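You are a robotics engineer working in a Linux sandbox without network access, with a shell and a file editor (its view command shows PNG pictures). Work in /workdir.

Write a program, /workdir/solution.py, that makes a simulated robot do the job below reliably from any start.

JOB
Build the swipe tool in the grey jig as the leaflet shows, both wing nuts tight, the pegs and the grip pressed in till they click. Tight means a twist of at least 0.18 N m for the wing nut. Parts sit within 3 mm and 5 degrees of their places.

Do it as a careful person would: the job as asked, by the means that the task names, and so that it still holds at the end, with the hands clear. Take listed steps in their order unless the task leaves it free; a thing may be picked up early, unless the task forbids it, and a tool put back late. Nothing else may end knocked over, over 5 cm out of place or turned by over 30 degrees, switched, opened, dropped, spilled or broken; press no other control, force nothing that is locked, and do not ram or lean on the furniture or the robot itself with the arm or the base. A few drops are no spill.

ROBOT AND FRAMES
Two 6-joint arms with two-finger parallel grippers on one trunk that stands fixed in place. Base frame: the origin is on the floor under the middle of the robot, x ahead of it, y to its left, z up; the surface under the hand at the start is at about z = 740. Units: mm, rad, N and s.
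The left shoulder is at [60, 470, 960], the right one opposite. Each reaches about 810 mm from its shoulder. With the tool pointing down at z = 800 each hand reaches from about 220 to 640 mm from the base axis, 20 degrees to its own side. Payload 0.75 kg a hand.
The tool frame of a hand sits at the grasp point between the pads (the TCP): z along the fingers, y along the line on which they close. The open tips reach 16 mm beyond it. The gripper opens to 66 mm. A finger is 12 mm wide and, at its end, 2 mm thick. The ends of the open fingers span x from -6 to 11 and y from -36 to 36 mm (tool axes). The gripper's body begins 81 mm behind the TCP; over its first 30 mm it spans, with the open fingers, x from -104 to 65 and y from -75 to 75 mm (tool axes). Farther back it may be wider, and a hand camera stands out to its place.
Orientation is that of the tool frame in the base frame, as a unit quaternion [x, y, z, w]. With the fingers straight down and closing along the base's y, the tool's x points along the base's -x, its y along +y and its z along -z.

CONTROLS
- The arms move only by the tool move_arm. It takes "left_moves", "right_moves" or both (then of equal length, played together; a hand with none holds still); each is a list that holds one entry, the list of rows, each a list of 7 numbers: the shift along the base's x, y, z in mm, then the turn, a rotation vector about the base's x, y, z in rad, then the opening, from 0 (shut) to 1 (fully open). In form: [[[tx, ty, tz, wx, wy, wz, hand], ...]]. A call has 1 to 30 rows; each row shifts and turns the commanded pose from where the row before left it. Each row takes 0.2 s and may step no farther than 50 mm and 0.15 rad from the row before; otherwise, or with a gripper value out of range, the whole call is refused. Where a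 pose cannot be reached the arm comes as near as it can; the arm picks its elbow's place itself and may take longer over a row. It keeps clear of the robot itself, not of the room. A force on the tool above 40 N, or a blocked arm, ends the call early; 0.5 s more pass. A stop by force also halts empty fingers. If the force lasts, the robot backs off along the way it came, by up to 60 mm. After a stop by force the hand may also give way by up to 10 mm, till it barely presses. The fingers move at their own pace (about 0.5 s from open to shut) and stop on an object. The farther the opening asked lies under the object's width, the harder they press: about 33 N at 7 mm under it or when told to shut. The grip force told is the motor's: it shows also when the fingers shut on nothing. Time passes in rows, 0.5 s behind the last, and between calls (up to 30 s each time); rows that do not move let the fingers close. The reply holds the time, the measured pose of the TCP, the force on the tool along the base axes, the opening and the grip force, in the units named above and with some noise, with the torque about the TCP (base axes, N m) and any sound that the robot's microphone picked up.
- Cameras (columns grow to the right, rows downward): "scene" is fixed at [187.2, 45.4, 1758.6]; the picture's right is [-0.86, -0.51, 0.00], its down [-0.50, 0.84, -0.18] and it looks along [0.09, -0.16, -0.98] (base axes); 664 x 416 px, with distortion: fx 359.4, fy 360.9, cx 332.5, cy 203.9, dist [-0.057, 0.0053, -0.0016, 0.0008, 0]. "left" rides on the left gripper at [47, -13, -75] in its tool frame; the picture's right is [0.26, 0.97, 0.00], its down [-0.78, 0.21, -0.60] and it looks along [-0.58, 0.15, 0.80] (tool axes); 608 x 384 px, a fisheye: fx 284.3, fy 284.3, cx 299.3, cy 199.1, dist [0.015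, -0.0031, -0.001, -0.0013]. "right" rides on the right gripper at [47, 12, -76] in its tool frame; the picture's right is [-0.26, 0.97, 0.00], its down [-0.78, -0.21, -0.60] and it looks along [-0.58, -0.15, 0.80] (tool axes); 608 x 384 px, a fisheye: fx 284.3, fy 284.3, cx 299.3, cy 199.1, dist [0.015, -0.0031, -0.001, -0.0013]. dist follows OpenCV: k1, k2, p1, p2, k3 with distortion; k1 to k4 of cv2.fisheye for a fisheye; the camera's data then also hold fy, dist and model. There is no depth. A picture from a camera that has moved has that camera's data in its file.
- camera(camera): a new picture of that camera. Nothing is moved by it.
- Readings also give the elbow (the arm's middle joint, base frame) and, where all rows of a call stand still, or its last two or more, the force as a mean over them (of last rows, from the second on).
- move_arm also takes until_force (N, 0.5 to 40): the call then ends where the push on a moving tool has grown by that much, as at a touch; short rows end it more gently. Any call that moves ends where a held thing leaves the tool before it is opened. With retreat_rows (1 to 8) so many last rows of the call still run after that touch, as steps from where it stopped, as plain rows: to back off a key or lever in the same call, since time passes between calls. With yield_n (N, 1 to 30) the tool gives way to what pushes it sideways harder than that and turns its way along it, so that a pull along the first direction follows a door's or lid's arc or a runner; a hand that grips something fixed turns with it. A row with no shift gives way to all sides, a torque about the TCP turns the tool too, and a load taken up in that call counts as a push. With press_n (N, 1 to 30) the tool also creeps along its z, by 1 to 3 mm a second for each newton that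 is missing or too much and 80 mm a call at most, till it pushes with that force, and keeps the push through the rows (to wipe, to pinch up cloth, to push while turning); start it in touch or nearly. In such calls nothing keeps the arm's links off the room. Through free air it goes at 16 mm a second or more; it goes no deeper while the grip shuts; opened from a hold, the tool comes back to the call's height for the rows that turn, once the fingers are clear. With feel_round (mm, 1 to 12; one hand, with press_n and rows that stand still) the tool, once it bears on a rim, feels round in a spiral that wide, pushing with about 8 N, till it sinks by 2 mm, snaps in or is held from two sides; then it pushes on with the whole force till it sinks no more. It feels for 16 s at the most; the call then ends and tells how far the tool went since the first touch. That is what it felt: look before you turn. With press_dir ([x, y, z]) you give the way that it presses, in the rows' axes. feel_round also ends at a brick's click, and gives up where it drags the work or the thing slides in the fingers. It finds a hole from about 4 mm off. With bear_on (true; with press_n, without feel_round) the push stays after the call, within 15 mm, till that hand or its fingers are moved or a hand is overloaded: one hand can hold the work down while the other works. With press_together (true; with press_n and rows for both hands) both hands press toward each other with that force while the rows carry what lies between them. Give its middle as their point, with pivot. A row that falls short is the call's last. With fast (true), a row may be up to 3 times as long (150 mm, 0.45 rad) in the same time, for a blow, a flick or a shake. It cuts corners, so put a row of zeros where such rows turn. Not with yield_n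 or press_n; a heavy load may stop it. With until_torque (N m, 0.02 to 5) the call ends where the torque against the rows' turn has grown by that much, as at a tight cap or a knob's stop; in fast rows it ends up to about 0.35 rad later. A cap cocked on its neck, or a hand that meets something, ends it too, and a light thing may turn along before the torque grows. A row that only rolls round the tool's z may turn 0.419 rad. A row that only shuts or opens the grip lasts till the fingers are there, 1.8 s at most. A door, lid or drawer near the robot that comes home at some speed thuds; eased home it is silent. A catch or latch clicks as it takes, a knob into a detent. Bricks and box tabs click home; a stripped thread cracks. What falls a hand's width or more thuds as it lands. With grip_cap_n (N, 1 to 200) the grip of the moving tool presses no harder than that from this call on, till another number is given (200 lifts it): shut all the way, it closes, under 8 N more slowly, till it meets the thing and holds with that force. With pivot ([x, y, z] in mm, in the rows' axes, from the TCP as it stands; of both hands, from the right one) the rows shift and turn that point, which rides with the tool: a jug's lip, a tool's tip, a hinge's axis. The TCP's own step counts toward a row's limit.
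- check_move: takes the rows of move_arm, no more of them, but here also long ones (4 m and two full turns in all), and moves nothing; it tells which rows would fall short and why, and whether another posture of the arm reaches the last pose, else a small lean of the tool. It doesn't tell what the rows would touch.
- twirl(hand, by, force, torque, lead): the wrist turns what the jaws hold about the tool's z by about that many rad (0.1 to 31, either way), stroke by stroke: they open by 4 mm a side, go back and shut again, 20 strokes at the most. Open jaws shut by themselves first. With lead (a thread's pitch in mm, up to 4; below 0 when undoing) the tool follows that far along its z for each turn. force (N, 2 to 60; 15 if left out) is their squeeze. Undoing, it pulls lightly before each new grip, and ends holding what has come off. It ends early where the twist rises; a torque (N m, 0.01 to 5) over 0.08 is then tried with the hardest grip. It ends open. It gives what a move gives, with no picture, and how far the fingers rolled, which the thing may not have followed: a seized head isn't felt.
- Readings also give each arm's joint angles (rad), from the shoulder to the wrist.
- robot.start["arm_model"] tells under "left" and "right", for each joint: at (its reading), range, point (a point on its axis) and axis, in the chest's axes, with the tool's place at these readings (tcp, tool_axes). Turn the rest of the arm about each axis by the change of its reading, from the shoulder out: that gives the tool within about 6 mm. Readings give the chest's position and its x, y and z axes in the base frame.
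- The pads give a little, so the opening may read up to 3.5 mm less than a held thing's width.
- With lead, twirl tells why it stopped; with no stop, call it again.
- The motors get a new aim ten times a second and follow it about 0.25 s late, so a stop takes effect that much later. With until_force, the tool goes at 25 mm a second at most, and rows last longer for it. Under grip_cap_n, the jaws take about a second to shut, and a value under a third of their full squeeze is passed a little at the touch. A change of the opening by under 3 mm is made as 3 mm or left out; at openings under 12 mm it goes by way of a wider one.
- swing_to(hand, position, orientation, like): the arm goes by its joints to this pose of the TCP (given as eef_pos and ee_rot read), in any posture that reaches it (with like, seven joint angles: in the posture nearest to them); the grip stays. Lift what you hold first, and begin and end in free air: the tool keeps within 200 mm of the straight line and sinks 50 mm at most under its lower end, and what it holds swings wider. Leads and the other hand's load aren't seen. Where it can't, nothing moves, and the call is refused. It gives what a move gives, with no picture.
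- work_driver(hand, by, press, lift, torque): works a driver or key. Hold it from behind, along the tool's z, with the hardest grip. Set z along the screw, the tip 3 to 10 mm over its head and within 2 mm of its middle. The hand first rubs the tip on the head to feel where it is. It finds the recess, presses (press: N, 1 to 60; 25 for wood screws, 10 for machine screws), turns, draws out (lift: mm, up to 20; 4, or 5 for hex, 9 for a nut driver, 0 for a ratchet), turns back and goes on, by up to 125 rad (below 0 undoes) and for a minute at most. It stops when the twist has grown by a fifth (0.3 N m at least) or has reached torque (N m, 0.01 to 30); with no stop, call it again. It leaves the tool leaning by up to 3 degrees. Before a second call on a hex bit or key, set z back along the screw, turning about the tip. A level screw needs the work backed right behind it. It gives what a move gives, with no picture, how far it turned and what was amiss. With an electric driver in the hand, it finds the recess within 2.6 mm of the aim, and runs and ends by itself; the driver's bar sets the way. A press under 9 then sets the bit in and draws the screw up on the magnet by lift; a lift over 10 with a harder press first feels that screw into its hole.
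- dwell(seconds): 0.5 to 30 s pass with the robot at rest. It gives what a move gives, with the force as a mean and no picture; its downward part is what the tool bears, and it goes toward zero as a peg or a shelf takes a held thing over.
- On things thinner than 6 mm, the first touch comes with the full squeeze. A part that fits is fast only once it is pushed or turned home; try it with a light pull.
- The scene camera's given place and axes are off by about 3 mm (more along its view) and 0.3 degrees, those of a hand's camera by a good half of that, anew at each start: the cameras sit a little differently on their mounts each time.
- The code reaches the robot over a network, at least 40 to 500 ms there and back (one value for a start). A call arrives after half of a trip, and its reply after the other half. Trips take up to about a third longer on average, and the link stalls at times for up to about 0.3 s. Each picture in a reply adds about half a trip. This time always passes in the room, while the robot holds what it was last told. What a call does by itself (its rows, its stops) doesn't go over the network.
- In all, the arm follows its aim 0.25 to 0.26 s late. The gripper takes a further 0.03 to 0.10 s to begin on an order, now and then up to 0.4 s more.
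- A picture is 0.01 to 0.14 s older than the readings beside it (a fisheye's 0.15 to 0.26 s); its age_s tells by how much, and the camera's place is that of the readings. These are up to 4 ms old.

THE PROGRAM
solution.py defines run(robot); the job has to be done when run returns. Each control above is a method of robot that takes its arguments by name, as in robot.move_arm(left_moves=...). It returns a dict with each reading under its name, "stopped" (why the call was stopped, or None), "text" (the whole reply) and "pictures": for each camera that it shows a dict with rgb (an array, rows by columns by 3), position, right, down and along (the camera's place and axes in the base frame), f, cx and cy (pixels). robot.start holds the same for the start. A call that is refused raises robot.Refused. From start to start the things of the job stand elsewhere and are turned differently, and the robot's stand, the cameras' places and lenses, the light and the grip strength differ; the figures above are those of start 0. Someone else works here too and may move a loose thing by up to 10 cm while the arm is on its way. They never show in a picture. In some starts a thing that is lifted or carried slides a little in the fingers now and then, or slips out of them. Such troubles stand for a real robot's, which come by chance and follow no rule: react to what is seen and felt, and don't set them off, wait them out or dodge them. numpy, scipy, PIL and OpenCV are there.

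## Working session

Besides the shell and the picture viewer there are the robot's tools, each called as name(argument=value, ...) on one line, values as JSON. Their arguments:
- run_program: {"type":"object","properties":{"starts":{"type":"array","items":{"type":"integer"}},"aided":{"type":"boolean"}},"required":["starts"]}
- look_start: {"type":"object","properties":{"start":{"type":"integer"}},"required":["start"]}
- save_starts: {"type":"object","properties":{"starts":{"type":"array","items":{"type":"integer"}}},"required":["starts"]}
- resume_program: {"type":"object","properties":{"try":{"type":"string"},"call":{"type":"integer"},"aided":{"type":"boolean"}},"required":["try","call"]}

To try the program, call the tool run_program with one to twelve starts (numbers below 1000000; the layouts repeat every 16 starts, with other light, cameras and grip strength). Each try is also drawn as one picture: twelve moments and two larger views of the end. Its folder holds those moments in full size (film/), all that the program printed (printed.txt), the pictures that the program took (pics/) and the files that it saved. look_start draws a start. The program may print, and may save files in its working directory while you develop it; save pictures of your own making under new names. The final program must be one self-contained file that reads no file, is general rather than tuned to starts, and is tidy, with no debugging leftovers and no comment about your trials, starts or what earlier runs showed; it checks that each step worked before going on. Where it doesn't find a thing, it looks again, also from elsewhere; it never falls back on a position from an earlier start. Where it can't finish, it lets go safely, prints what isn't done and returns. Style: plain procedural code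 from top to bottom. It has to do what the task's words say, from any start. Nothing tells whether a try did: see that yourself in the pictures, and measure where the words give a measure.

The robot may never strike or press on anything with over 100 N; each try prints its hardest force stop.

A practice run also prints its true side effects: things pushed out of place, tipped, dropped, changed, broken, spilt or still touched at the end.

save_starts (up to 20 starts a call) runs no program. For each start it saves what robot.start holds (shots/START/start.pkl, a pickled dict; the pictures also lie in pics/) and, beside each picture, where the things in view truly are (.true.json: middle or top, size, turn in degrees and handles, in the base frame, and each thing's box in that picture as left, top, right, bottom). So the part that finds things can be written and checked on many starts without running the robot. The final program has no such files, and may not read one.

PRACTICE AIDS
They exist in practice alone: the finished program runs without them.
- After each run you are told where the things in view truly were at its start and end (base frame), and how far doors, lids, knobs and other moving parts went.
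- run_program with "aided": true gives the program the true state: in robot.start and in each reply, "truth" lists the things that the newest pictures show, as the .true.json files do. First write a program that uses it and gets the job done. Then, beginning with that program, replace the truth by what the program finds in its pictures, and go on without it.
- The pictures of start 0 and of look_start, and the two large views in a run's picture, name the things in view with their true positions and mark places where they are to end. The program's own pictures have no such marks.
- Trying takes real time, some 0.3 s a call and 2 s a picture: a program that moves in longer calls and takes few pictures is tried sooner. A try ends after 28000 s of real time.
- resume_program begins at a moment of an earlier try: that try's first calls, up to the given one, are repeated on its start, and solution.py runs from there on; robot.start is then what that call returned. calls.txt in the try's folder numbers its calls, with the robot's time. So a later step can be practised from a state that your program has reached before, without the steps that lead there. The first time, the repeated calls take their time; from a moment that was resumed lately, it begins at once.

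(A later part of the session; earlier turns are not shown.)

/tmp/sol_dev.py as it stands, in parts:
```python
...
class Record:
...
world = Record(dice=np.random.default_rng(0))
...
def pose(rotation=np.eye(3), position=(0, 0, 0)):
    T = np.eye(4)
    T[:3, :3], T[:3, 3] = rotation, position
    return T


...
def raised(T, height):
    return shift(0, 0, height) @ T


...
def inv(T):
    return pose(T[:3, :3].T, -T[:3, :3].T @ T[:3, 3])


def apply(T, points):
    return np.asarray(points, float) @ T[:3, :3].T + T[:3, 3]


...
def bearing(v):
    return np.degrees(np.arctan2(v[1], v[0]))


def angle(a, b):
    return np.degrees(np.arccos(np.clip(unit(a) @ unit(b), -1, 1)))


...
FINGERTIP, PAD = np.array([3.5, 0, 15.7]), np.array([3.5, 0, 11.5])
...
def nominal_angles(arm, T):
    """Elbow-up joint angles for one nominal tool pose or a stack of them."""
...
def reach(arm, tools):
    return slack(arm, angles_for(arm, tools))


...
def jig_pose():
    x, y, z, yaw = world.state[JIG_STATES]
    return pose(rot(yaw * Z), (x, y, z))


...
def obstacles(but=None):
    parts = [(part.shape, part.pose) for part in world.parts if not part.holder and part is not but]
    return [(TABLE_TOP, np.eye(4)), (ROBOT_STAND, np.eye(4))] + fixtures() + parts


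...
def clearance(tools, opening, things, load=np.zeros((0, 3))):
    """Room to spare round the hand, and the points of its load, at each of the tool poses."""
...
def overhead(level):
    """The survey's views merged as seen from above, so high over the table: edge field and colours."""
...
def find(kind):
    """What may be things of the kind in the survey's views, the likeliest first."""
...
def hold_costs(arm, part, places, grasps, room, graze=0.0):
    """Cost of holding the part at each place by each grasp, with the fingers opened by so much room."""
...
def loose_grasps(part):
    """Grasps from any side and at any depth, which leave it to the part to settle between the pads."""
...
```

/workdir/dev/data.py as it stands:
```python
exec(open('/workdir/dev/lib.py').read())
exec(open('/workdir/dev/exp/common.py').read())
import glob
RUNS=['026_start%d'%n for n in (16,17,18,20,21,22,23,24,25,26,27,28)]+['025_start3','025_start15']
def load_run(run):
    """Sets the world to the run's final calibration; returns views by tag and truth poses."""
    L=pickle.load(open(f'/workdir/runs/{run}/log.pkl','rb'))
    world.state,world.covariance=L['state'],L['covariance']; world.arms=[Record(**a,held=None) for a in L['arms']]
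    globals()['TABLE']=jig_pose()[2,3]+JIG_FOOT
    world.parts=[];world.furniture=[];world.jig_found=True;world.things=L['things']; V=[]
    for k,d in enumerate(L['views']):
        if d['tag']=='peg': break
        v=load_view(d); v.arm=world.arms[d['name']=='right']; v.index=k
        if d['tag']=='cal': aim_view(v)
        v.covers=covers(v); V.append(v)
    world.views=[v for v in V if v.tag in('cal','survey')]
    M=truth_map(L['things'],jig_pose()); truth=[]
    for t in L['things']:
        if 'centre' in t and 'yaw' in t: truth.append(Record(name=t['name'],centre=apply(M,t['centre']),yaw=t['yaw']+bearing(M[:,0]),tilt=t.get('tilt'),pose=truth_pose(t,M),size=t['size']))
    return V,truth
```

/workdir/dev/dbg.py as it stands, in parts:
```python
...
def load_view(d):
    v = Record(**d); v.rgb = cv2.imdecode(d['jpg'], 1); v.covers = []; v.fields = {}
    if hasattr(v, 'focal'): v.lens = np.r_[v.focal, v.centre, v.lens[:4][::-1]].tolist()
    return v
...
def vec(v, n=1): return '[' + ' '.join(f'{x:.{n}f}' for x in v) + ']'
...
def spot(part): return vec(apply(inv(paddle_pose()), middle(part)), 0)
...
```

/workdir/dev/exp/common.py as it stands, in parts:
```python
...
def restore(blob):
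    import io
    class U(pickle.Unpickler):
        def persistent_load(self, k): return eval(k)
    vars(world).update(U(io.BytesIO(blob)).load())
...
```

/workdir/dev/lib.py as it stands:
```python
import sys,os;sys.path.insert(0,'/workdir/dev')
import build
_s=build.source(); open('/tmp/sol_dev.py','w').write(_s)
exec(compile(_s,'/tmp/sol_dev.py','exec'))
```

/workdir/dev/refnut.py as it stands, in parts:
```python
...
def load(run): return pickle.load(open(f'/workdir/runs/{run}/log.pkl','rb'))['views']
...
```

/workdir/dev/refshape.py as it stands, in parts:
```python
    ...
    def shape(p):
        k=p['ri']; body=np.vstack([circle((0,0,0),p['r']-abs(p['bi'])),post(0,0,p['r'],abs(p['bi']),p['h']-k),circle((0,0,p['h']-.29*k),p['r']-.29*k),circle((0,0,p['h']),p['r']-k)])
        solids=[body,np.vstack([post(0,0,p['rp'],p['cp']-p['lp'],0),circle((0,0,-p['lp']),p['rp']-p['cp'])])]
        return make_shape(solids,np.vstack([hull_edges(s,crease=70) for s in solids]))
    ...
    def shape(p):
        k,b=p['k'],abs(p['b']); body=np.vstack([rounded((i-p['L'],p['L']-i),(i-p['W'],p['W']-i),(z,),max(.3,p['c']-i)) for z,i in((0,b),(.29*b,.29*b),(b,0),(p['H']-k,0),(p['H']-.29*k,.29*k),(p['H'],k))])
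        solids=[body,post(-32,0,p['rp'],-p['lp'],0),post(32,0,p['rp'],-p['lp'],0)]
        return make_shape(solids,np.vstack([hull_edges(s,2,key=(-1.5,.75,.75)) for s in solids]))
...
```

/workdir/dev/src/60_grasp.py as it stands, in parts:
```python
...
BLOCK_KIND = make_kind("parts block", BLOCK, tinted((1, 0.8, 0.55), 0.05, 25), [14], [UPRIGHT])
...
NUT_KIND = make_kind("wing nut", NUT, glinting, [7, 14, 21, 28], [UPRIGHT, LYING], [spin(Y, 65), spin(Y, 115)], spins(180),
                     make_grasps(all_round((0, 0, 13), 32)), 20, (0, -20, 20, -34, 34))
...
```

```bash
cd /workdir/runs; grep -A1 '^#\(550\|642\|674\|747\|761\|775\|790\|875\|889\) .*stroke' 035_start66/debug.txt | grep '~' | cut -c10-330; echo; grep 'stroke' 035_start64/debug.txt | cut -c1-150 | awk '{print $4,$6,$8,$10,$12,$14,$16,$17,$18}' | tr '\n' ';'; echo; grep 'stroke' 035_start72/debug.txt | cut -c1-150 | awk '{print $4,$6,$8,$10,$12,$14,$16,$17,$18}' | tr '\n' ';'; echo;  grep 'stroke' 035_start64/debug.txt 035_start72/debug.txt| grep ' [2-9][0-9]\( \|$\)[^a-z]*$' | grep 'tq.* [2-9][0-9]' | cut -c10-170
```

```text
~ 0:[-0.3 0.0 6.8]-6 0:[-0.2 0.1 2.2]-7 0:[-0.3 0.0 0.8]-2 20:[-1.0 -0.6 -1.8]-4 20:[0.4 -1.3 -0.8]5 20:[0.7 -0.9 0.2]11 20:[1.4 -0.7 1.1]6 20:[0.2 -0.5 1.7]-2 20:[-1.8 0.1 -1.9]-3 20:[-0.8 0.7 -2.0]-3 20:[-1.3 1.8 -1.3]-3 20:[0.0 2.1 -0.6]8 20:[0.4 3.1 1.7]9 20:[2.0 5.1 0.6]4
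~ 0:[2.0 -0.7 10.4]3 0:[-0.2 -1.1 2.4]-8 0:[-0.3 -0.1 0.4]6 20:[0.3 -0.6 -2.2]2 20:[0.2 2.1 -2.1]-2 20:[0.5 2.9 -2.1]5 20:[1.3 3.0 -1.0]4 20:[1.4 2.3 0.3]-1 20:[-2.9 -3.8 0.2]-5 20:[-2.6 -3.7 0.3]2 20:[-0.7 -6.3 0.9]-2
~ 0:[-1.8 0.8 4.4]-1 0:[0.7 0.9 2.1]-3 0:[0.7 1.0 2.0]-5 0:[0.6 1.0 0.2]-1 20:[-1.8 -0.4 -4.3]-1 20:[-1.4 0.9 -3.8]1 20:[-1.3 1.8 -3.9]3 20:[-1.6 3.9 -5.3]8
~ 0:[-0.4 -1.0 6.2]9 0:[-0.1 -0.7 3.3]4 0:[0.1 -0.1 0.0]4 20:[-1.3 0.6 -2.9]2 20:[-0.6 0.9 -3.1]9 20:[-1.4 2.9 -4.0]6
~ 0:[-0.4 -1.3 8.6]5 0:[0.3 -0.6 4.2]2 0:[-0.1 -0.5 0.6]4 20:[-0.3 1.1 -2.5]1 20:[-1.2 0.9 -4.3]6 20:[-1.7 4.4 -4.2]-3
~ 0:[-1.9 0.0 2.6]4 0:[-0.8 0.5 0.9]2 20:[1.2 0.4 0.6]-0 20:[-1.0 1.2 -3.0]-0 20:[-1.1 3.5 -3.1]-1 20:[0.1 6.6 -3.3]-4
~ 0:[-0.7 -0.2 4.0]1 0:[-1.8 -0.0 1.3]2 0:[-1.6 -0.1 -0.9]0 20:[1.3 0.0 -1.1]7 20:[-0.0 1.0 -1.5]11 20:[-0.1 3.7 -2.3]3 20:[0.6 5.0 -1.1]2
~ 0:[0.0 1.0 6.4]-5 0:[-1.9 -0.7 -1.0]-1 20:[-0.8 0.6 -2.6]9 20:[-0.7 2.2 -3.1]6 20:[-0.2 5.6 -4.0]10
~ 0:[1.6 -0.4 7.7]-5 0:[-0.0 0.5 3.1]4 0:[-0.4 -0.1 0.7]-2 20:[-0.8 0.2 -2.0]10 20:[-1.7 3.0 -3.1]1 20:[0.3 5.3 -1.7]0

r 0 1.03 39 245/245 4 [2.2 0.8 3.1];r 0 1.03 41 225/225 4 [1.2 0.8 2.1];r 0 1.02 39 215/215 2 [1.3 1.3 1.5];r 0 1.03 43 225/225 3 [1.2 1.3 1.8];r 0 1.03 41 225/225 3 [1.0 1.0 1.6];r 0 1.02 41 225/225 3 [0.8 0.4 1.9];r 0 1.02 41 220/220 2 [1.7 0.8 1.4];r 0 1.02 43 220/220 3 [1.4 0.5 2.2];r 0 1.02 39 215/215 2 [0.8 1.2 1.3];r 0 1.03 43 225/225 4 [2.2 1.3 4.1];r 0 1.03 40 225/225 3 [1.0 0.7 2.2];r 0 1.02 43 224/225 2 [1.4 0.6 1.9];r 0 1.03 41 64/111 3 [1.1 0.7 1.1];r 4 0.77 39 250/250 3 [2.2 0.9 2.8];r 4 0.75 39 215/215 4 [2.1 1.1 4.4];r 4 0.75 39 220/220 3 [1.3 1.1 1.9];r 4 0.76 42 215/215 2 [1.1 0.8 2.2];r 4 0.75 40 215/215 2 [1.8 1.1 2.0];r 4 0.74 39 215/215 2 [0.8 0.5 1.8];r 4 0.73 42 220/220 3 [1.1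 1.0 1.2];r 4 0.74 41 220/220 2 [0.8 0.7 1.1];r 4 0.74 40 220/220 3 [0.5 0.7 2.0];r 4 0.74 43 220/220 3 [1.0 1.2 1.5];r 4 0.74 43 220/220 4 [1.2 1.3 3.7];r 4 0.73 40 216/220 3 [1.8 1.5 2.7];r 4 0.76 43 56/113 2 [1.5 0.3 2.0];
r 0 0.69 40 250/250 3 [1.1 0.9 2.9];r 0 0.66 43 0/225 3 [1.9 2.5 4.2];r 0 0.67 39 220/220 2 [1.3 1.2 1.9];r 0 0.67 43 220/220 2 [1.2 0.9 2.5];r 0 0.68 42 225/225 5 [1.4 1.3 2.5];r 0 0.67 41 225/225 2 [1.6 0.4 1.8];r 0 0.67 43 225/225 3 [1.2 1.5 2.6];r 0 0.66 39 220/220 2 [1.1 1.3 0.7];r 0 0.67 41 225/225 2 [0.9 0.8 2.5];r 0 0.66 42 225/225 4 [0.9 0.4 1.6];r 0 0.65 40 225/225 3 [1.6 0.8 2.0];r 0 0.64 40 225/225 5 [1.1 0.7 2.0];r 0 0.63 42 224/225 4 [2.5 1.6 2.0];r 0 0.66 40 64/110 3 [1.6 0.9 3.8];r 12 0.64 39 255/255 3 [1.4 2.9 2.9];r 12 0.63 42 230/230 3 [1.4 4.0 3.7];r 12 0.62 43 230/230 3 [2.4 4.3 3.8];r 12 0.64 41 80/230 3 [2.0 1.8 4.3];r 12 0.62 40 160/195 2 [1.4 4.4 3.1];r 12 0.66 43 265/265 3 [2.1 2.1 2.3];r 12 0.64 43 200/230 4 [1.9 5.5 4.4];r 12 0.66 40 265/265 2 [1.4 3.8 1.9];r 12 0.64 42 230/230 3 [1.6 4.9 4.1];r 12 0.66 41 80/275 4 [1.0 4.9 2.9];r 12 0.64 41 245/245 3 [1.6 1.2 2.4];r 12 0.63 43 230/230 2 [1.3 3.1 3.0];r 12 0.63 43 230/230 2 [2.2 1.3 2.2];r 12 0.65 43 100/230 3 [1.8 2.1 4.7];r 12 0.68 34 80/304 3 [1.9 2.1 4.5];r 12 0.67 42 60/295 4 [1.3 1.9 5.2];r 12 0.66 39 60/260 3 [2.2 6.8 3.4];r 12 0.66 40 76/260 3 [2.0 2.8 3.1];r 12 0.66 39 64/109 3 [1.5 0.9 2.6];
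64/debug.txt:#653 v129   stroke r lean 0 q2 1.02 idle 43 span 224/225 down 2 worst [1.4 0.6 1.9] tq 7 6 12 -4 -0 13 -4 10 12 20 18 27 41
64/debug.txt:#673 v130   stroke r lean 0 q2 1.03 idle 41 span 64/111 down 3 worst [1.1 0.7 1.1] tq 2 -4 8 -4 -8 5 27 41
64/debug.txt:#1068 v167   stroke r lean 4 q2 0.73 idle 40 span 216/220 down 3 worst [1.8 1.5 2.7] tq 1 2 7 4 -0 1 -2 6 -1 24 30 40
64/debug.txt:#1086 v168   stroke r lean 4 q2 0.76 idle 43 span 56/113 down 2 worst [1.5 0.3 2.0] tq 4 -2 -4 -2 2 5 41
72/debug.txt:#818 v154   stroke r lean 0 q2 0.63 idle 42 span 224/225 down 4 worst [2.5 1.6 2.0] tq 2 -1 0 3 5 7 5 8 8 21 31 30 45
72/debug.txt:#838 v155   stroke r lean 0 q2 0.66 idle 40 span 64/110 down 3 worst [1.6 0.9 3.8] tq 7 1 0 -2 2 30 38 44
72/debug.txt:#1294 v191   stroke r lean 12 q2 0.66 idle 40 span 76/260 down 3 worst [2.0 2.8 3.1] tq -1 4 22 32 39
72/debug.txt:#1313 v192   stroke r lean 12 q2 0.66 idle 39 span 64/109 down 3 worst [1.5 0.9 2.6] tq 1 -3 0 1 -1 10 37 45
```

```bash
cd /workdir/runs; grep -v '^         ~\|checkpoint\|push ' 035_start72/debug.txt | cut -c1-150 | awk '/== first peg/{f=1} f' | sed -n '1,11p;23,52p'; cd ../dev; cat > /tmp/t.py <<'E'
exec(open('/workdir/dev/lib.py').read())
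exec(open('/workdir/dev/exp/common.py').read())
for r in ('035_start64','035_start66','035_start72','035_start75'):
    restore(open(f'/workdir/runs/{r}/cp_stock.pkl','rb').read())
    print(r,[(len(f.shape.solids),vec(apply(inv(jig_pose()),f.pose[:3,3]),0),round(getattr(f,'merit',0),1)) for f in world.furniture])
E
python3 /tmp/t.py
```

```text
#1331 v199 == first peg [29 -318 -14] loose  
#1331 v199 plan r cost 4.3  lean 31>60 at [0 0 14] final
#1336 v200   hover share 0.83 match 0.28  [0.2 -0.0 -0.1 0.1 0.4 0.1] true[-1 -0 0] tilt 90
   at grasp [-0.33 -0.37  1.39 -3.52  1.32  7.91]
   width 12.4 of 14
#1344 v201   hand 0.51 0.16 1.5 SLID [3.4 -0.3 3.4 1.0 14.6 -0.9]  true[-4 -0 4] tilt 87
Trying again: the peg sits badly in the fingers.
     felt [0.1 -0.0 0.0 0.0]
   put [ 0.33 -0.92  7.33  0.52 -2.56  7.97]
#1368 v204 locate peg r [-118 -170 -5] n 3 belief 0.55 (0.11 1.8 0.39) moved [0 4 -3] tilt 111 true[-3 -1 7] tilt 90
#1393 v216 locate peg r [-27 68 6] n 3 belief 0.39 (0.07 1.1 0.33) moved [-0 1 3] tilt 75 true[-90 -231 -8] tilt 90
#1517 v270 plan r cost 3.0  lean 31>60 at [0 0 14] final
#1522 v271   hover share 0.72 match 0.21  [-0.0 0.2 -0.2 -0.1 0.1 0.0] true[-1 0 0] tilt 90
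   at grasp [-0.42 -0.4   0.9   2.61  1.31  7.32]
   width 12.4 of 14
#1530 v272   hand 0.55 0.13 1.0  [-0.2 -0.3 0.1 0.1 -0.4 -0.2]  true[-1 1 1] tilt 90
#1532 v273   hand 0.57 0.14 1.0  [-0.4 0.1 0.1 0.0 -0.2 -0.1] cal true[-1 -0 -0] tilt 17
#1536 v274   hand 0.41 0.14 1.3 SLID [-0.1 -0.6 3.3 0.2 13.9 -1.7] cal true[-1 -5 2] tilt 15
#1556 v274   over (0, 0) err 2.2 [-1.0 -0.8 12.7] tilt 7.3 yaw -78.8 F [-17 -6 18] true[-1 -6 1] tilt 19
     felt [-0.0 -0.1 -0.1 -0.3]
#1561 v275   hand 0.36 0.14 1.2  [0.1 0.3 0.1 -0.1 -0.2 0.0] cal true[-1 -6 1] tilt 19
#1561 v275   over down err 0.0 [0.1 -0.5 13.1] tilt 6.2 yaw -79.2 F [-18 -6 22] true[-1 -6 1] tilt 19
Trying again: the peg has slid in the fingers.
   restart in drive [5.2 12.3 -14.9 -55.0 56.2 -83.2]
#1576 v278 locate peg r [-23 -84 80] n 3 belief 0.00 (0.00 0.0 0.50) moved [-2 -10 -3] tilt 71 true[-88 -76 -76] tilt 90
#1600 v290 locate peg r [-136 -125 -14] n 3 belief 2.21 (0.27 4.4 0.84) moved [1 0 0] tilt 91 true[-1 0 -0] tilt 90
#1606 v293 locate peg r [-108 -176 -13] n 3 belief 0.81 (0.10 1.8 0.48) moved [3 1 4] tilt 177 true[-8 9 6] tilt 90
#1612 v296 locate peg r [-108 -176 -13] n 6 belief 0.69 (0.08 2.0 0.44) moved [3 2 4] tilt 176 true[-8 8 6] tilt 90
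#1619 v299 locate peg l [-146 124 -8] n 3 belief 0.65 (0.12 1.7 0.43) moved [-2 2 -4] tilt 72 true[10 -252 -1] tilt 90
#1625 v302 locate peg l [47 99 -8] n 3 belief 0.30 (0.08 1.3 0.29) moved [-6 3 3] tilt 169 true[-179 -226 -13] tilt 90
#1632 v305 locate peg r [209 -123 0] n 3 belief 0.42 (0.08 1.4 0.34) moved [-1 -5 -8] tilt 114 true[-320 -41 7] tilt 90
#1639 v308 locate peg l [-139 112 1] n 3 belief 0.20 (0.04 0.7 0.24) moved [8 8 -6] tilt 90 true[-8 -247 -9] tilt 90
#1645 v311 locate peg l [24 93 -2] n 3 belief 0.25 (0.10 1.3 0.26) moved [-2 -3 6] tilt 72 true[-160 -211 -17] tilt 90
#1645 v311 == first peg [-135 -125 -14] loose  
#1645 v311 plan r cost 11.4 loose lean 0>1 at [-1 -0 11] stage [-69 -62 -2]
#1651 v312   hover share 0.64 match 0.20  [0.2 -0.4 -0.1 -0.0 -0.2 0.8] true[-1 1 0] tilt 90
   at grasp [ 0.42 -0.36 -3.16  0.06 -0.09 -0.02]
   width 30.2 of 37.3
     felt [0.8 -0.0 0.0 -0.0]
   put [ 0.87  1.    0.01  0.09 -0.12  0.23]
#1674 v315 locate peg r [-69 -61 -2] n 3 belief 2.89 (0.37 5.5 0.94) moved [-2 2 0] tilt 90 true[-1 0 -0] tilt 90
035_start64 [(1, '[177 -128 -17]', np.float64(5.5)), (5, '[-55 -215 -21]', np.float64(7.8)), (3, '[-65 247 -21]', 0)]
035_start66 [(1, '[179 88 -18]', np.float64(5.7)), (5, '[-7 -227 -21]', np.float64(7.6)), (3, '[-120 231 -21]', 0)]
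035_start72 [(1, '[178 69 -18]', np.float64(5.5)), (3, '[-160 217 -21]', 0)]
035_start75 [(1, '[178 18 -17]', np.float64(5.2)), (5, '[-55 -215 -21]', np.float64(8.0)), (3, '[-83 243 -21]', 0)]
```

```bash
cd /workdir/dev; cat tr.py | head -30; cat > /tmp/t.py <<'E'
exec(open('/workdir/dev/lib.py').read())
L=pickle.load(open('/workdir/runs/035_start72/log.pkl','rb'))
arms={a['name']:Record(**a) for a in L['arms']}
V=L['views']; T=L['trace']
lo,hi=V[191]['call'],V[201]['call']
for i in range(lo+8,hi):
    t=T[i]; a=arms[t['arm']]
    cmd=nominal_angles(a,t['command'])
    print(i,t['arm'][0],len(t['rows']),'read',vec(t['reading'],2),'cmd-read',vec(1e3*(cmd-t['reading']),0),'droop5',round(1e3*t['droop'][5]),t['reply']['stopped'] or '', [k for k,v in enumerate(V) if v['call']==i+1] or '')
E
python3 /tmp/t.py
```

```text
import sys,glob
exec(open('/workdir/dev/lib.py').read())
L=pickle.load(open(sorted(glob.glob('/workdir/runs/'+sys.argv[1]+'*'),key=len)[0]+'/log.pkl','rb'))
tr=L['trace']
for rng in sys.argv[2:]:
    v,a,b=map(int,rng.split(':')); c=L['views'][v]['call']; P=L['views'][v]['paddle']
    for k in range(c+a,c+b):
        t=tr[k]; r=t['reply']; n=t['arm']
        print(k,len(t['rows']),'pad',vec(apply(inv(P)@t['tool'],PAD)),'q',vec(t['reading'],1),'aim-',vec(1e3*(t['aim']-t['reading']),0),'dr',vec(1e3*t['droop'][:3],0),'pl',vec(1e3*(t['play']*t['way'])[:3],0),'F',vec(r[n+'_wrist_force'],0),r[n+'_width'],(r['stopped'] or '')[:9])
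    print()
1099 r 5 read [0.78 1.19 0.66 -0.01 1.10 -0.74] cmd-read [-6 -15 -15 -5 10 105] droop5 8  
1100 r 3 read [0.78 1.19 0.66 -0.02 1.10 -0.60] cmd-read [-9 -15 -18 -3 17 113] droop5 8  
1101 r 3 read [0.79 1.19 0.66 -0.03 1.10 -0.46] cmd-read [-12 -19 -14 -2 18 113] droop5 8  
1102 r 3 read [0.79 1.19 0.66 -0.03 1.10 -0.48] cmd-read [-12 -17 -17 1 21 127] droop5 8  
1103 r 1 read [0.77 1.19 0.67 -0.03 1.09 -0.63] cmd-read [1 -19 -29 -4 25 140] droop5 8  
1104 r 4 read [0.78 1.13 0.70 -0.03 1.11 -0.76] cmd-read [3 -23 -42 -8 34 146] droop5 8  
1105 r 3 read [0.78 1.13 0.70 -0.03 1.11 -0.76] cmd-read [3 -23 -42 -8 34 146] droop5 8  [192]
1106 r 3 read [0.78 1.13 0.70 -0.03 1.11 -0.76] cmd-read [3 -23 -42 -8 34 146] droop5 8  
1107 r 7 read [0.77 1.14 0.65 0.01 1.16 -1.39] cmd-read [2 4 -39 -12 20 143] droop5 8  
1108 r 8 read [0.77 1.17 0.64 0.01 1.15 -1.40] cmd-read [5 -7 -20 -20 13 156] droop5 8  
1109 r 3 read [0.77 1.18 0.64 0.01 1.15 -1.40] cmd-read [5 -2 -19 -17 9 156] droop5 8  
1110 r 3 read [0.77 1.19 0.64 0.01 1.15 -1.39] cmd-read [4 -2 -23 -12 11 146] droop5 8  
1111 r 3 read [0.77 1.20 0.64 0.01 1.15 -1.39] cmd-read [5 -4 -19 -10 6 147] droop5 8  
1112 r 4 read [0.77 1.20 0.64 0.01 1.14 -1.25] cmd-read [4 -2 -27 -13 13 153] droop5 8  
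1113 r 3 read [0.77 1.20 0.64 0.01 1.13 -1.11] cmd-read [4 -3 -26 -10 13 150] droop5 8  
1114 r 3 read [0.77 1.20 0.65 0.01 1.12 -0.97] cmd-read [5 -3 -33 -14 23 151] droop5 8  
1115 r 3 read [0.77 1.20 0.65 0.00 1.12 -0.83] cmd-read [4 -6 -33 -7 21 146] droop5 8  
1116 r 4 read [0.77 1.20 0.65 0.00 1.12 -0.69] cmd-read [3 -8 -34 -6 26 152] droop5 8  
1117 r 3 read [0.78 1.20 0.65 -0.00 1.11 -0.56] cmd-read [2 -12 -30 -1 30 156] droop5 8  
1118 r 3 read [0.78 1.20 0.65 -0.01 1.11 -0.45] cmd-read [1 -13 -31 -1 37 189] droop5 8  
1119 r 3 read [0.78 1.19 0.66 -0.02 1.11 -0.31] cmd-read [-2 -10 -40 6 47 190] droop5 8  
1120 r 3 read [0.78 1.19 0.65 -0.02 1.11 -0.33] cmd-read [-2 -11 -37 8 45 206] droop5 8  
1121 r 1 read [0.78 1.19 0.67 -0.01 1.11 -0.47] cmd-read [-1 -11 -52 2 47 209] droop5 8  
1122 r 5 read [0.78 1.13 0.69 -0.02 1.11 -0.67] cmd-read [3 -16 -58 -3 52 211] droop5 8  
1123 r 3 read [0.78 1.13 0.69 -0.02 1.11 -0.67] cmd-read [3 -16 -58 -3 52 211] droop5 8  [193]
1124 r 3 read [0.78 1.13 0.69 -0.02 1.11 -0.67] cmd-read [3 -16 -57 -3 51 211] droop5 8  
1125 r 7 read [0.77 1.18 0.60 -0.01 1.19 -0.24] cmd-read [-3 20 -73 4 56 211] droop5 8  [194]
1126 r 15 read [0.89 1.27 0.49 -0.37 1.34 1.11] cmd-read [-6 -3 -30 21 7 196] droop5 8  [195]
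1127 r 30 read [0.59 1.25 0.60 0.56 1.25 -1.74] cmd-read [3 -1 -37 -21 19 233] droop5 8  [196]
1128 r 23 read [0.16 0.74 1.54 -0.02 0.70 -0.23] cmd-read [-0 10 -27 13 32 203] droop5 8  [197]
1129 r 15 read [0.25 0.82 1.41 -0.24 0.93 1.15] cmd-read [-8 -4 -20 32 4 184] droop5 8  [198]
1130 r 26 read [0.06 0.80 1.41 0.26 0.90 -1.62] cmd-read [6 -23 -27 -27 26 236] droop5 8  [199]
1131 r 3 read [0.06 0.80 1.41 0.26 0.90 -1.62] cmd-read [7 -21 -28 -27 24 236] droop5 8  
1132 r 15 read [0.30 0.71 1.75 -0.93 0.45 -1.92] cmd-read [9 -25 7 -79 -0 283] droop5 8  
1133 r 8 read [0.30 0.74 1.78 -1.01 0.41 -1.84] cmd-read [9 -1 -5 -79 9 297] droop5 8  
1134 r 8 read [0.30 0.73 1.80 -1.11 0.38 -1.69] cmd-read [10 0 -9 -76 13 297] droop5 8  [200]
1135 r 8 read [0.30 0.73 1.79 -1.07 0.38 -1.73] cmd-read [7 -1 -7 -84 7 303] droop5 8  
1136 r 8 read [0.30 0.74 1.78 -1.05 0.39 -1.75] cmd-read [4 -2 -3 -91 -2 309] droop5 8  
1137 r 8 read [0.30 0.73 1.79 -1.07 0.38 -1.74] cmd-read [9 0 -7 -80 8 300] droop5 8  
1138 r 8 read [0.30 0.74 1.79 -1.07 0.39 -1.73] cmd-read [6 -1 -8 -80 4 295] droop5 8  
1139 r 4 read [0.30 0.77 1.78 -1.15 0.37 -1.64] cmd-read [6 5 -6 -89 5 307] droop5 8  
1140 r 7 read [0.30 0.78 1.78 -1.16 0.36 -1.64] cmd-read [7 3 -3 -86 11 305] droop5 8  
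1141 r 5 read [0.30 0.69 1.77 -0.87 0.43 -2.14] cmd-read [11 -31 -1 -74 -0 287] droop5 8  [201]
```

```bash
cd /workdir/dev; cat > /tmp/t.py <<'E'
exec(open('/workdir/dev/lib.py').read())
for run,k in (('035_start66',145),('035_start66',149),('035_start64',120)):
    L=pickle.load(open(f'/workdir/runs/{run}/log.pkl','rb'))
    arms={a['name']:Record(**a) for a in L['arms']}
    V=L['views']; T=L['trace']; r0=None; print(run,k)
    for i in range(V[k]['call']+3,V[k+1]['call']-3):
        t=T[i]; a=arms[t['arm']]
        cmd=nominal_angles(a,t['command'])
        if r0 is None: r0=t['reading']; print(vec(r0,2))
        print(i,len(t['rows']),'read',vec(1e3*(t['reading']-r0)[:5],0),round(t['reading'][5],2),'cmd-read',vec(1e3*(cmd-t['reading']),0),'F',vec(t['reply'][t['arm']+'_wrist_force'],0),t['reply'][t['arm']+'_width'])
E
python3 /tmp/t.py
```

```text
035_start66 145
[0.61 1.13 0.73 -0.02 0.88 -1.03]
389 4 read [0 0 0 0 0] -1.03 cmd-read [-3 1 -24 -4 17 -5] F [2 1 4] 19.1
390 3 read [-1 17 2 1 -10] -1.04 cmd-read [-2 2 -26 -6 16 -1] F [0 -0 4] 19.1
391 3 read [-1 24 3 1 -19] -1.04 cmd-read [-2 2 -28 -6 18 -2] F [-2 -1 4] 19.1
392 3 read [-1 28 1 0 -18] -1.04 cmd-read [-2 1 -25 -6 15 -2] F [-3 -3 4] 19.1
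393 5 read [-1 31 2 -8 -24] -0.69 cmd-read [-2 -2 -27 -2 15 -3] F [-13 -8 2] 19.1
394 5 read [-2 32 -1 -13 -29] -0.35 cmd-read [-1 -4 -24 -0 16 7] F [-14 -9 2] 19.1
395 5 read [-1 31 -2 -19 -30] 0.01 cmd-read [-1 -4 -22 3 16 3] F [-6 -4 2] 19.1
396 5 read [-1 31 -7 -27 -27] 0.36 cmd-read [-2 -5 -17 8 16 -5] F [5 4 4] 19.3
397 5 read [-1 31 -9 -32 -15] 0.71 cmd-read [-2 -4 -15 8 9 -6] F [-2 -2 3] 19.3
398 5 read [1 34 -5 -38 -10] 1.07 cmd-read [-3 -6 -18 11 7 -13] F [-13 -9 3] 19.1
399 5 read [1 36 -7 -40 -8] 1.41 cmd-read [-3 -9 -16 10 5 -7] F [1 1 2] 19.3
400 5 read [2 38 -15 -37 10] 1.75 cmd-read [-4 -12 -9 4 -7 -0] F [-16 -11 2] 19.1
401 5 read [5 37 -14 -46 8] 2.11 cmd-read [-8 -12 -10 8 -3 -5] F [-11 -8 2] 19.1
402 5 read [7 39 -26 -43 27] 2.45 cmd-read [-9 -14 2 2 -16 -0] F [-0 1 3] 19.1
403 5 read [11 40 -23 -41 16] 2.8 cmd-read [-13 -14 -2 -5 -2 4] F [12 10 2] 19.1
404 3 read [15 38 -19 -39 20] 2.8 cmd-read [-18 -11 -6 -7 -6 4] F [-6 -2 2] 26.9
035_start66 149
[0.61 1.13 0.73 -0.03 0.88 -1.64]
480 5 read [0 0 0 0 0] -1.64 cmd-read [-2 -3 -16 -1 4 -2] F [3 2 4] 19.3
481 3 read [-3 18 -1 12 -3] -1.65 cmd-read [1 0 -16 -10 4 6] F [2 2 4] 19.3
482 3 read [-4 30 1 12 -5] -1.65 cmd-read [2 -2 -17 -8 3 6] F [-6 -4 2] 19.3
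483 3 read [-3 32 4 15 -11] -1.65 cmd-read [1 -1 -20 -7 6 6] F [-3 -2 3] 19.3
484 5 read [-3 39 -1 13 -19] -1.3 cmd-read [2 -7 -16 -5 7 7] F [4 2 4] 19.3
485 5 read [-0 39 -1 15 -23] -0.95 cmd-read [-2 -10 -15 -7 9 8] F [4 3 3] 19.8
486 5 read [3 40 -2 5 -27] -0.61 cmd-read [-4 -13 -14 -9 12 15] F [-5 -3 -0] 19.6
487 5 read [7 37 1 -16 -36] -0.25 cmd-read [-8 -12 -17 -5 22 4] F [7 6 -1] 19.6
488 5 read [9 35 -1 -35 -34] 0.09 cmd-read [-10 -12 -16 -3 24 7] F [14 10 0] 19.3
489 5 read [4 34 -3 -58 -7] 0.45 cmd-read [-5 -11 -14 5 3 -4] F [2 2 1] 19.3
490 5 read [-0 32 3 -49 -12] 0.8 cmd-read [-1 -7 -20 2 1 -4] F [-13 -9 2] 19.3
491 5 read [-6 34 -3 -48 -11] 1.15 cmd-read [4 -9 -14 10 -5 -5] F [-6 -5 3] 19.8
492 3 read [-10 34 -3 -50 -10] 1.16 cmd-read [9 -9 -14 12 -6 -10] F [-6 -6 3] 26.5
035_start64 120
[0.73 0.95 1.03 0.08 1.16 -0.92]
306 4 read [0 0 0 0 0] -0.92 cmd-read [3 -2 -11 -3 8 7] F [2 2 4] 19.4
307 3 read [0 27 -3 0 -0] -0.92 cmd-read [3 -10 -8 -0 -6 8] F [-8 -6 3] 19.4
308 3 read [2 32 -4 -1 -12] -0.91 cmd-read [1 -12 -6 3 -7 0] F [-5 -5 3] 19.4
309 5 read [3 33 -5 -1 -27] -0.57 cmd-read [0 -12 -6 -1 0 8] F [2 2 2] 19.4
310 5 read [3 33 1 -11 -28] -0.22 cmd-read [1 -11 -11 -1 2 8] F [-6 -6 0] 19.4
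311 5 read [1 33 3 -16 -32] 0.12 cmd-read [2 -12 -13 -3 4 13] F [3 3 2] 18.7
312 5 read [2 32 3 -21 -30] 0.47 cmd-read [2 -13 -14 -3 3 12] F [-2 -2 -0] 18.9
313 5 read [3 33 2 -28 -29] 0.82 cmd-read [0 -14 -13 -2 4 12] F [0 -1 0] 18.7
314 5 read [3 33 4 -32 -25] 1.17 cmd-read [0 -15 -15 -2 7 11] F [8 7 1] 18.7
315 5 read [5 33 2 -35 -17] 1.53 cmd-read [-1 -17 -13 -0 5 7] F [-6 -4 -2] 18.7
316 5 read [5 33 2 -37 -14] 1.87 cmd-read [-2 -18 -13 1 7 11] F [-2 -1 -2] 18.9
317 5 read [4 34 0 -35 -11] 2.22 cmd-read [-1 -21 -11 -0 11 13] F [3 2 -4] 18.9
318 5 read [5 33 1 -30 0] 2.57 cmd-read [-2 -20 -13 -0 8 11] F [4 4 -3] 18.7
319 4 read [5 33 -2 -27 5] 2.83 cmd-read [-1 -21 -10 1 5 9] F [-5 -4 -2] 18.7
320 3 read [5 31 -0 -27 5] 2.84 cmd-read [-1 -20 -12 0 4 3] F [-0 -1 -2] 26.6
```

```bash
cd /workdir/dev; cat tstock.py | head -40; cat lib.py
```

```text
exec(open('/workdir/dev/data.py').read())
NAMES={'leaflet':LEAFLET_KIND,'parts block':BLOCK_KIND,**{k:KINDS[k] for k in ('swipe sheet','rubber strip','clamp bar','teal grip')},'strip rest':REST_KIND,**{k:KINDS[k] for k in ('wing nut','guide peg')}}
DUMP={}
for run in eval('RUNS'+sys.argv[1]):
    V,truth=load_run(run); t0=time.time(); world.layers={}; out=[]
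    for nm,kind in NAMES.items():
        FITS=find(kind); hit=set(); line=''; things=[]
        for t in list({tuple(t.centre.round(-1)):t for t in truth if t.name==nm}.values()):
            c=t.centre if nm!='leaflet' else apply(pose(turn(Z,t.yaw+90),(*t.centre[:2],TABLE))@shift(-96,0,0)@spin(Y,36),kind.middle)
            d=np.array([np.linalg.norm(apply(f.pose,kind.middle)-c) for f in FITS]); ks=np.flatnonzero(d<(12 if nm=='leaflet' else 8)); hit|=set(np.flatnonzero(d<12))
            k=max(ks,key=lambda k:FITS[k].merit) if len(ks) else d.argmin(); line+=f' {FITS[k].merit:.1f}'+(f'({d[k]:.0f}mm)' if d[k]>2 else ''); things.append(FITS[k])
        if not kind.long: DUMP[run,nm]=[(f.merit,f.score,k in hit) for k,f in enumerate(FITS)]; pickle.dump(DUMP,open('/tmp/rank%s.pkl'%sys.argv[1],'wb'))
        out.append(nm.split()[-1][:4]+line+f' /{max([0]+[f.merit for k,f in enumerate(FITS) if k not in hit]):.1f}')
        (world.parts if kind.grasps else world.furniture).extend(FITS[:1] if kind.long else things)
        if nm=='leaflet': world.layers={}
    print(run[-2:],' | '.join(out),f'{time.time()-t0:.0f}s',flush=True)
import sys,os;sys.path.insert(0,'/workdir/dev')
import build
_s=build.source(); open('/tmp/sol_dev.py','w').write(_s)
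exec(compile(_s,'/tmp/sol_dev.py','exec'))
```

```bash
cd /workdir/dev; python3 show.py 035_start75 "64,67,68,84,127,128" 1.0
```

```text
(no output)
```

View /tmp/m.png

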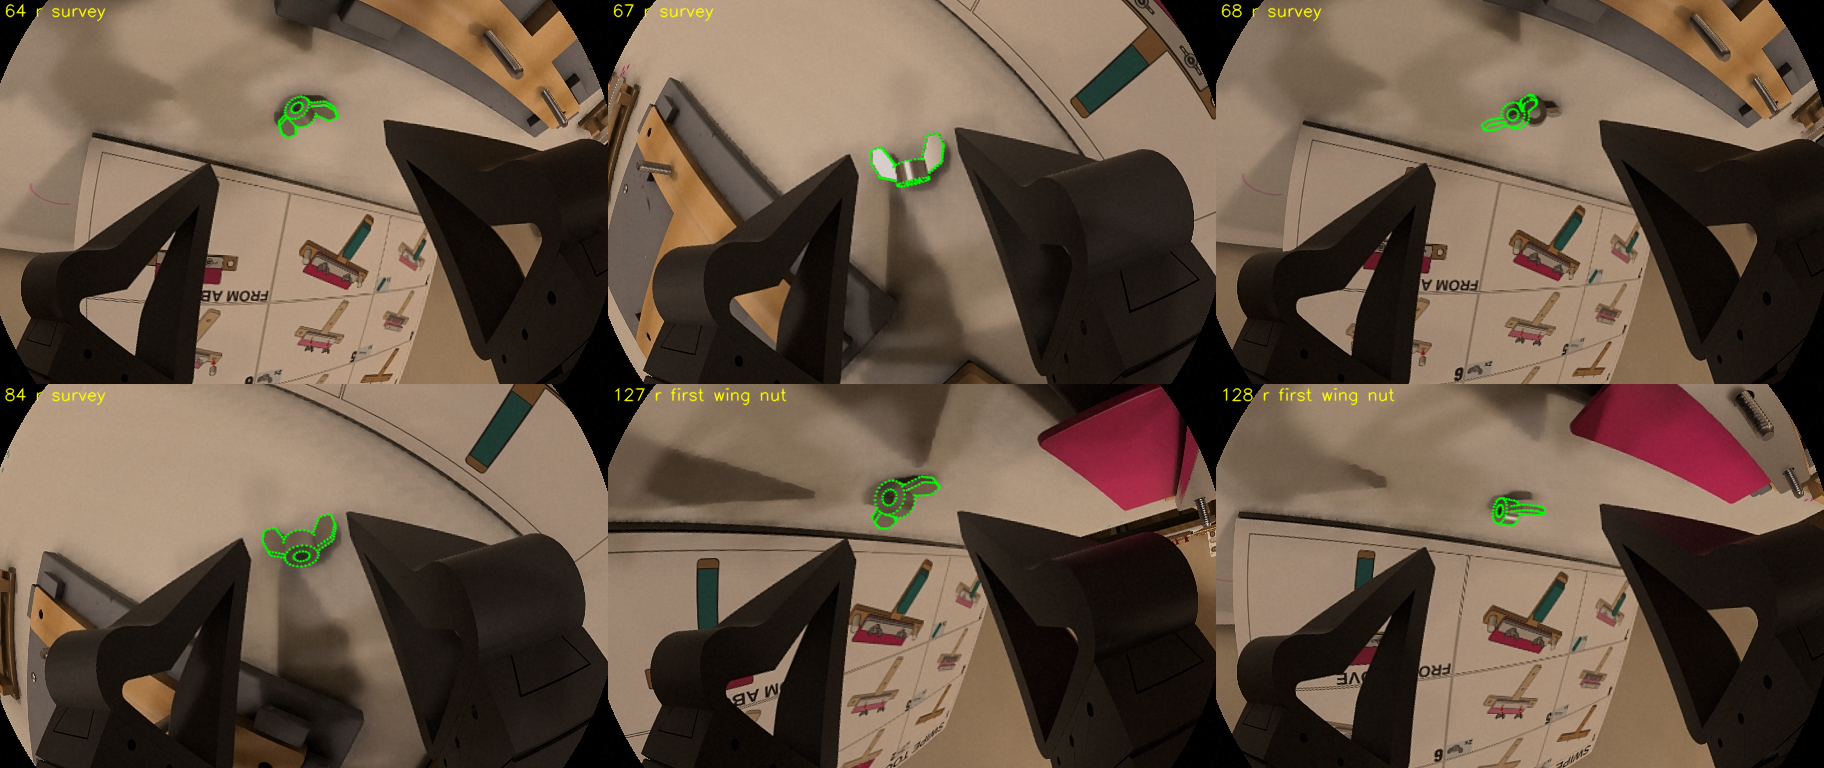

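```bash
cd /workdir/dev; cat > /tmp/t.py <<'E'
exec(open('/workdir/dev/lib.py').read())
exec(open('/workdir/dev/exp/common.py').read())
restore(open('/workdir/runs/035_start75/cp_stock.pkl','rb').read())
part=[p for p in world.parts if p.kind is NUT_KIND and spot(p).startswith('[8')][0]
arm=world.arms[1]; loose=loose_grasps(part); tools=part.pose@loose.poses
rc=40*np.minimum(reach(arm,tools),reach(arm,raised(tools,30))+0.05)
cl=clearance(tools,np.minimum(loose.widths+6,66),obstacles(part))
c=hold_costs(arm,part,part.pose[None],loose,6,4)[0]
ok=np.flatnonzero(rc>0); print(len(ok),len(rc))
for k in ok[np.argsort((c+loose.costs)[ok])][:14]:
    print(f'{c[k]:.1f} {loose.costs[k]:.1f} reach {rc[k]:.1f} clear {cl[k]:.1f} lean {angle(tools[k,:3,2],-Z):.0f} head {bearing(tools[k,:3,2]):.0f} at',vec(apply(loose.poses[k],PAD)),'z',round(apply(tools[k],(9,0,15.7))[2]-740,1))
k=ok[np.argmin((c+loose.costs)[ok])]
for s,T in obstacles(part): print(len(s.solids),clearance(tools[k:k+1],38,[(s,T)]).round(1),end=' ')
print(arm.upper,arm.fore,arm.hand,jig_pose()[:3,3])
restore(open('/workdir/runs/035_start72/cp_stock.pkl','rb').read())
L=pickle.load(open('/workdir/runs/035_start72/log.pkl','rb'))
world.views=[load_view(d) for d in L['views'][:40]]; world.parts=[]; world.furniture=world.furniture[:1]; world.layers={}
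world.views=[v for v in world.views if v.calibrated or v.tag=='survey']
for l in find(BLOCK_KIND): print(vec(apply(inv(jig_pose()),l.pose[:3,3])),round(l.merit,1),round(bearing(l.pose[:,0])))
im=(overhead(14).colours[...,::-1]*200).clip(0,255).astype(np.uint8)
cv2.imwrite('/tmp/m.png',np.rot90(im).copy())
E
python3 /tmp/t.py
```

```text
116 3600
1.7 3.3 reach 2.9 clear 0.5 lean 40 head 51 at [-0.4 0.0 8.6] z 7.6
1.7 3.3 reach 1.5 clear 0.5 lean 40 head 51 at [-0.4 0.0 8.6] z 0.5
1.7 4.0 reach 3.6 clear 0.5 lean 40 head 41 at [-0.4 0.1 8.6] z 0.5
1.7 4.1 reach 1.4 clear 0.5 lean 40 head 51 at [-0.5 0.0 12.2] z 7.6
1.7 4.1 reach 4.4 clear 0.5 lean 40 head 51 at [-0.4 0.0 5.0] z 7.6
1.7 4.1 reach 3.0 clear 0.5 lean 40 head 51 at [-0.4 0.0 5.0] z 0.5
0.7 5.1 reach 4.7 clear 4.0 lean 40 head 51 at [-3.9 0.0 5.6] z 11.1
0.9 5.1 reach 3.4 clear 4.0 lean 40 head 51 at [-3.9 0.0 5.6] z 4.0
1.7 4.7 reach 4.9 clear 0.5 lean 40 head 31 at [-0.4 0.1 8.6] z 7.6
1.7 4.7 reach 3.5 clear 0.5 lean 40 head 31 at [-0.4 0.1 8.6] z 0.5
0.7 5.7 reach 5.4 clear 4.0 lean 40 head 41 at [-3.9 0.6 5.7] z 4.0
0.6 5.8 reach 6.0 clear 4.0 lean 40 head 51 at [-3.9 0.0 2.0] z 11.1
1.7 4.8 reach 5.7 clear 0.5 lean 40 head 51 at [-0.4 0.0 1.4] z 7.6
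1.7 4.8 reach 4.5 clear 0.5 lean 40 head 51 at [-0.4 0.0 1.4] z 0.5
1 [0.5] 1 [27.] 7 [6.6] 1 [5.1] 4 [6.2] 1 [27.] 5 [4.1] 3 [27.] 1 [27.] 1 [27.] 1 [27.] 3 [27.] 3 [27.] 2 [27.] 2 [27.] 305.8697435183806 300.067742351623 199.722532529507 [547.1   24.35 761.  ]
[-56.0 -223.2 -22.0] 6.4 -4
[-72.3 -222.1 -21.4] 5.3 176
[-50.2 -223.8 -20.6] 4.9 176
[-29.6 -225.4 -20.5] 4.1 -4
```

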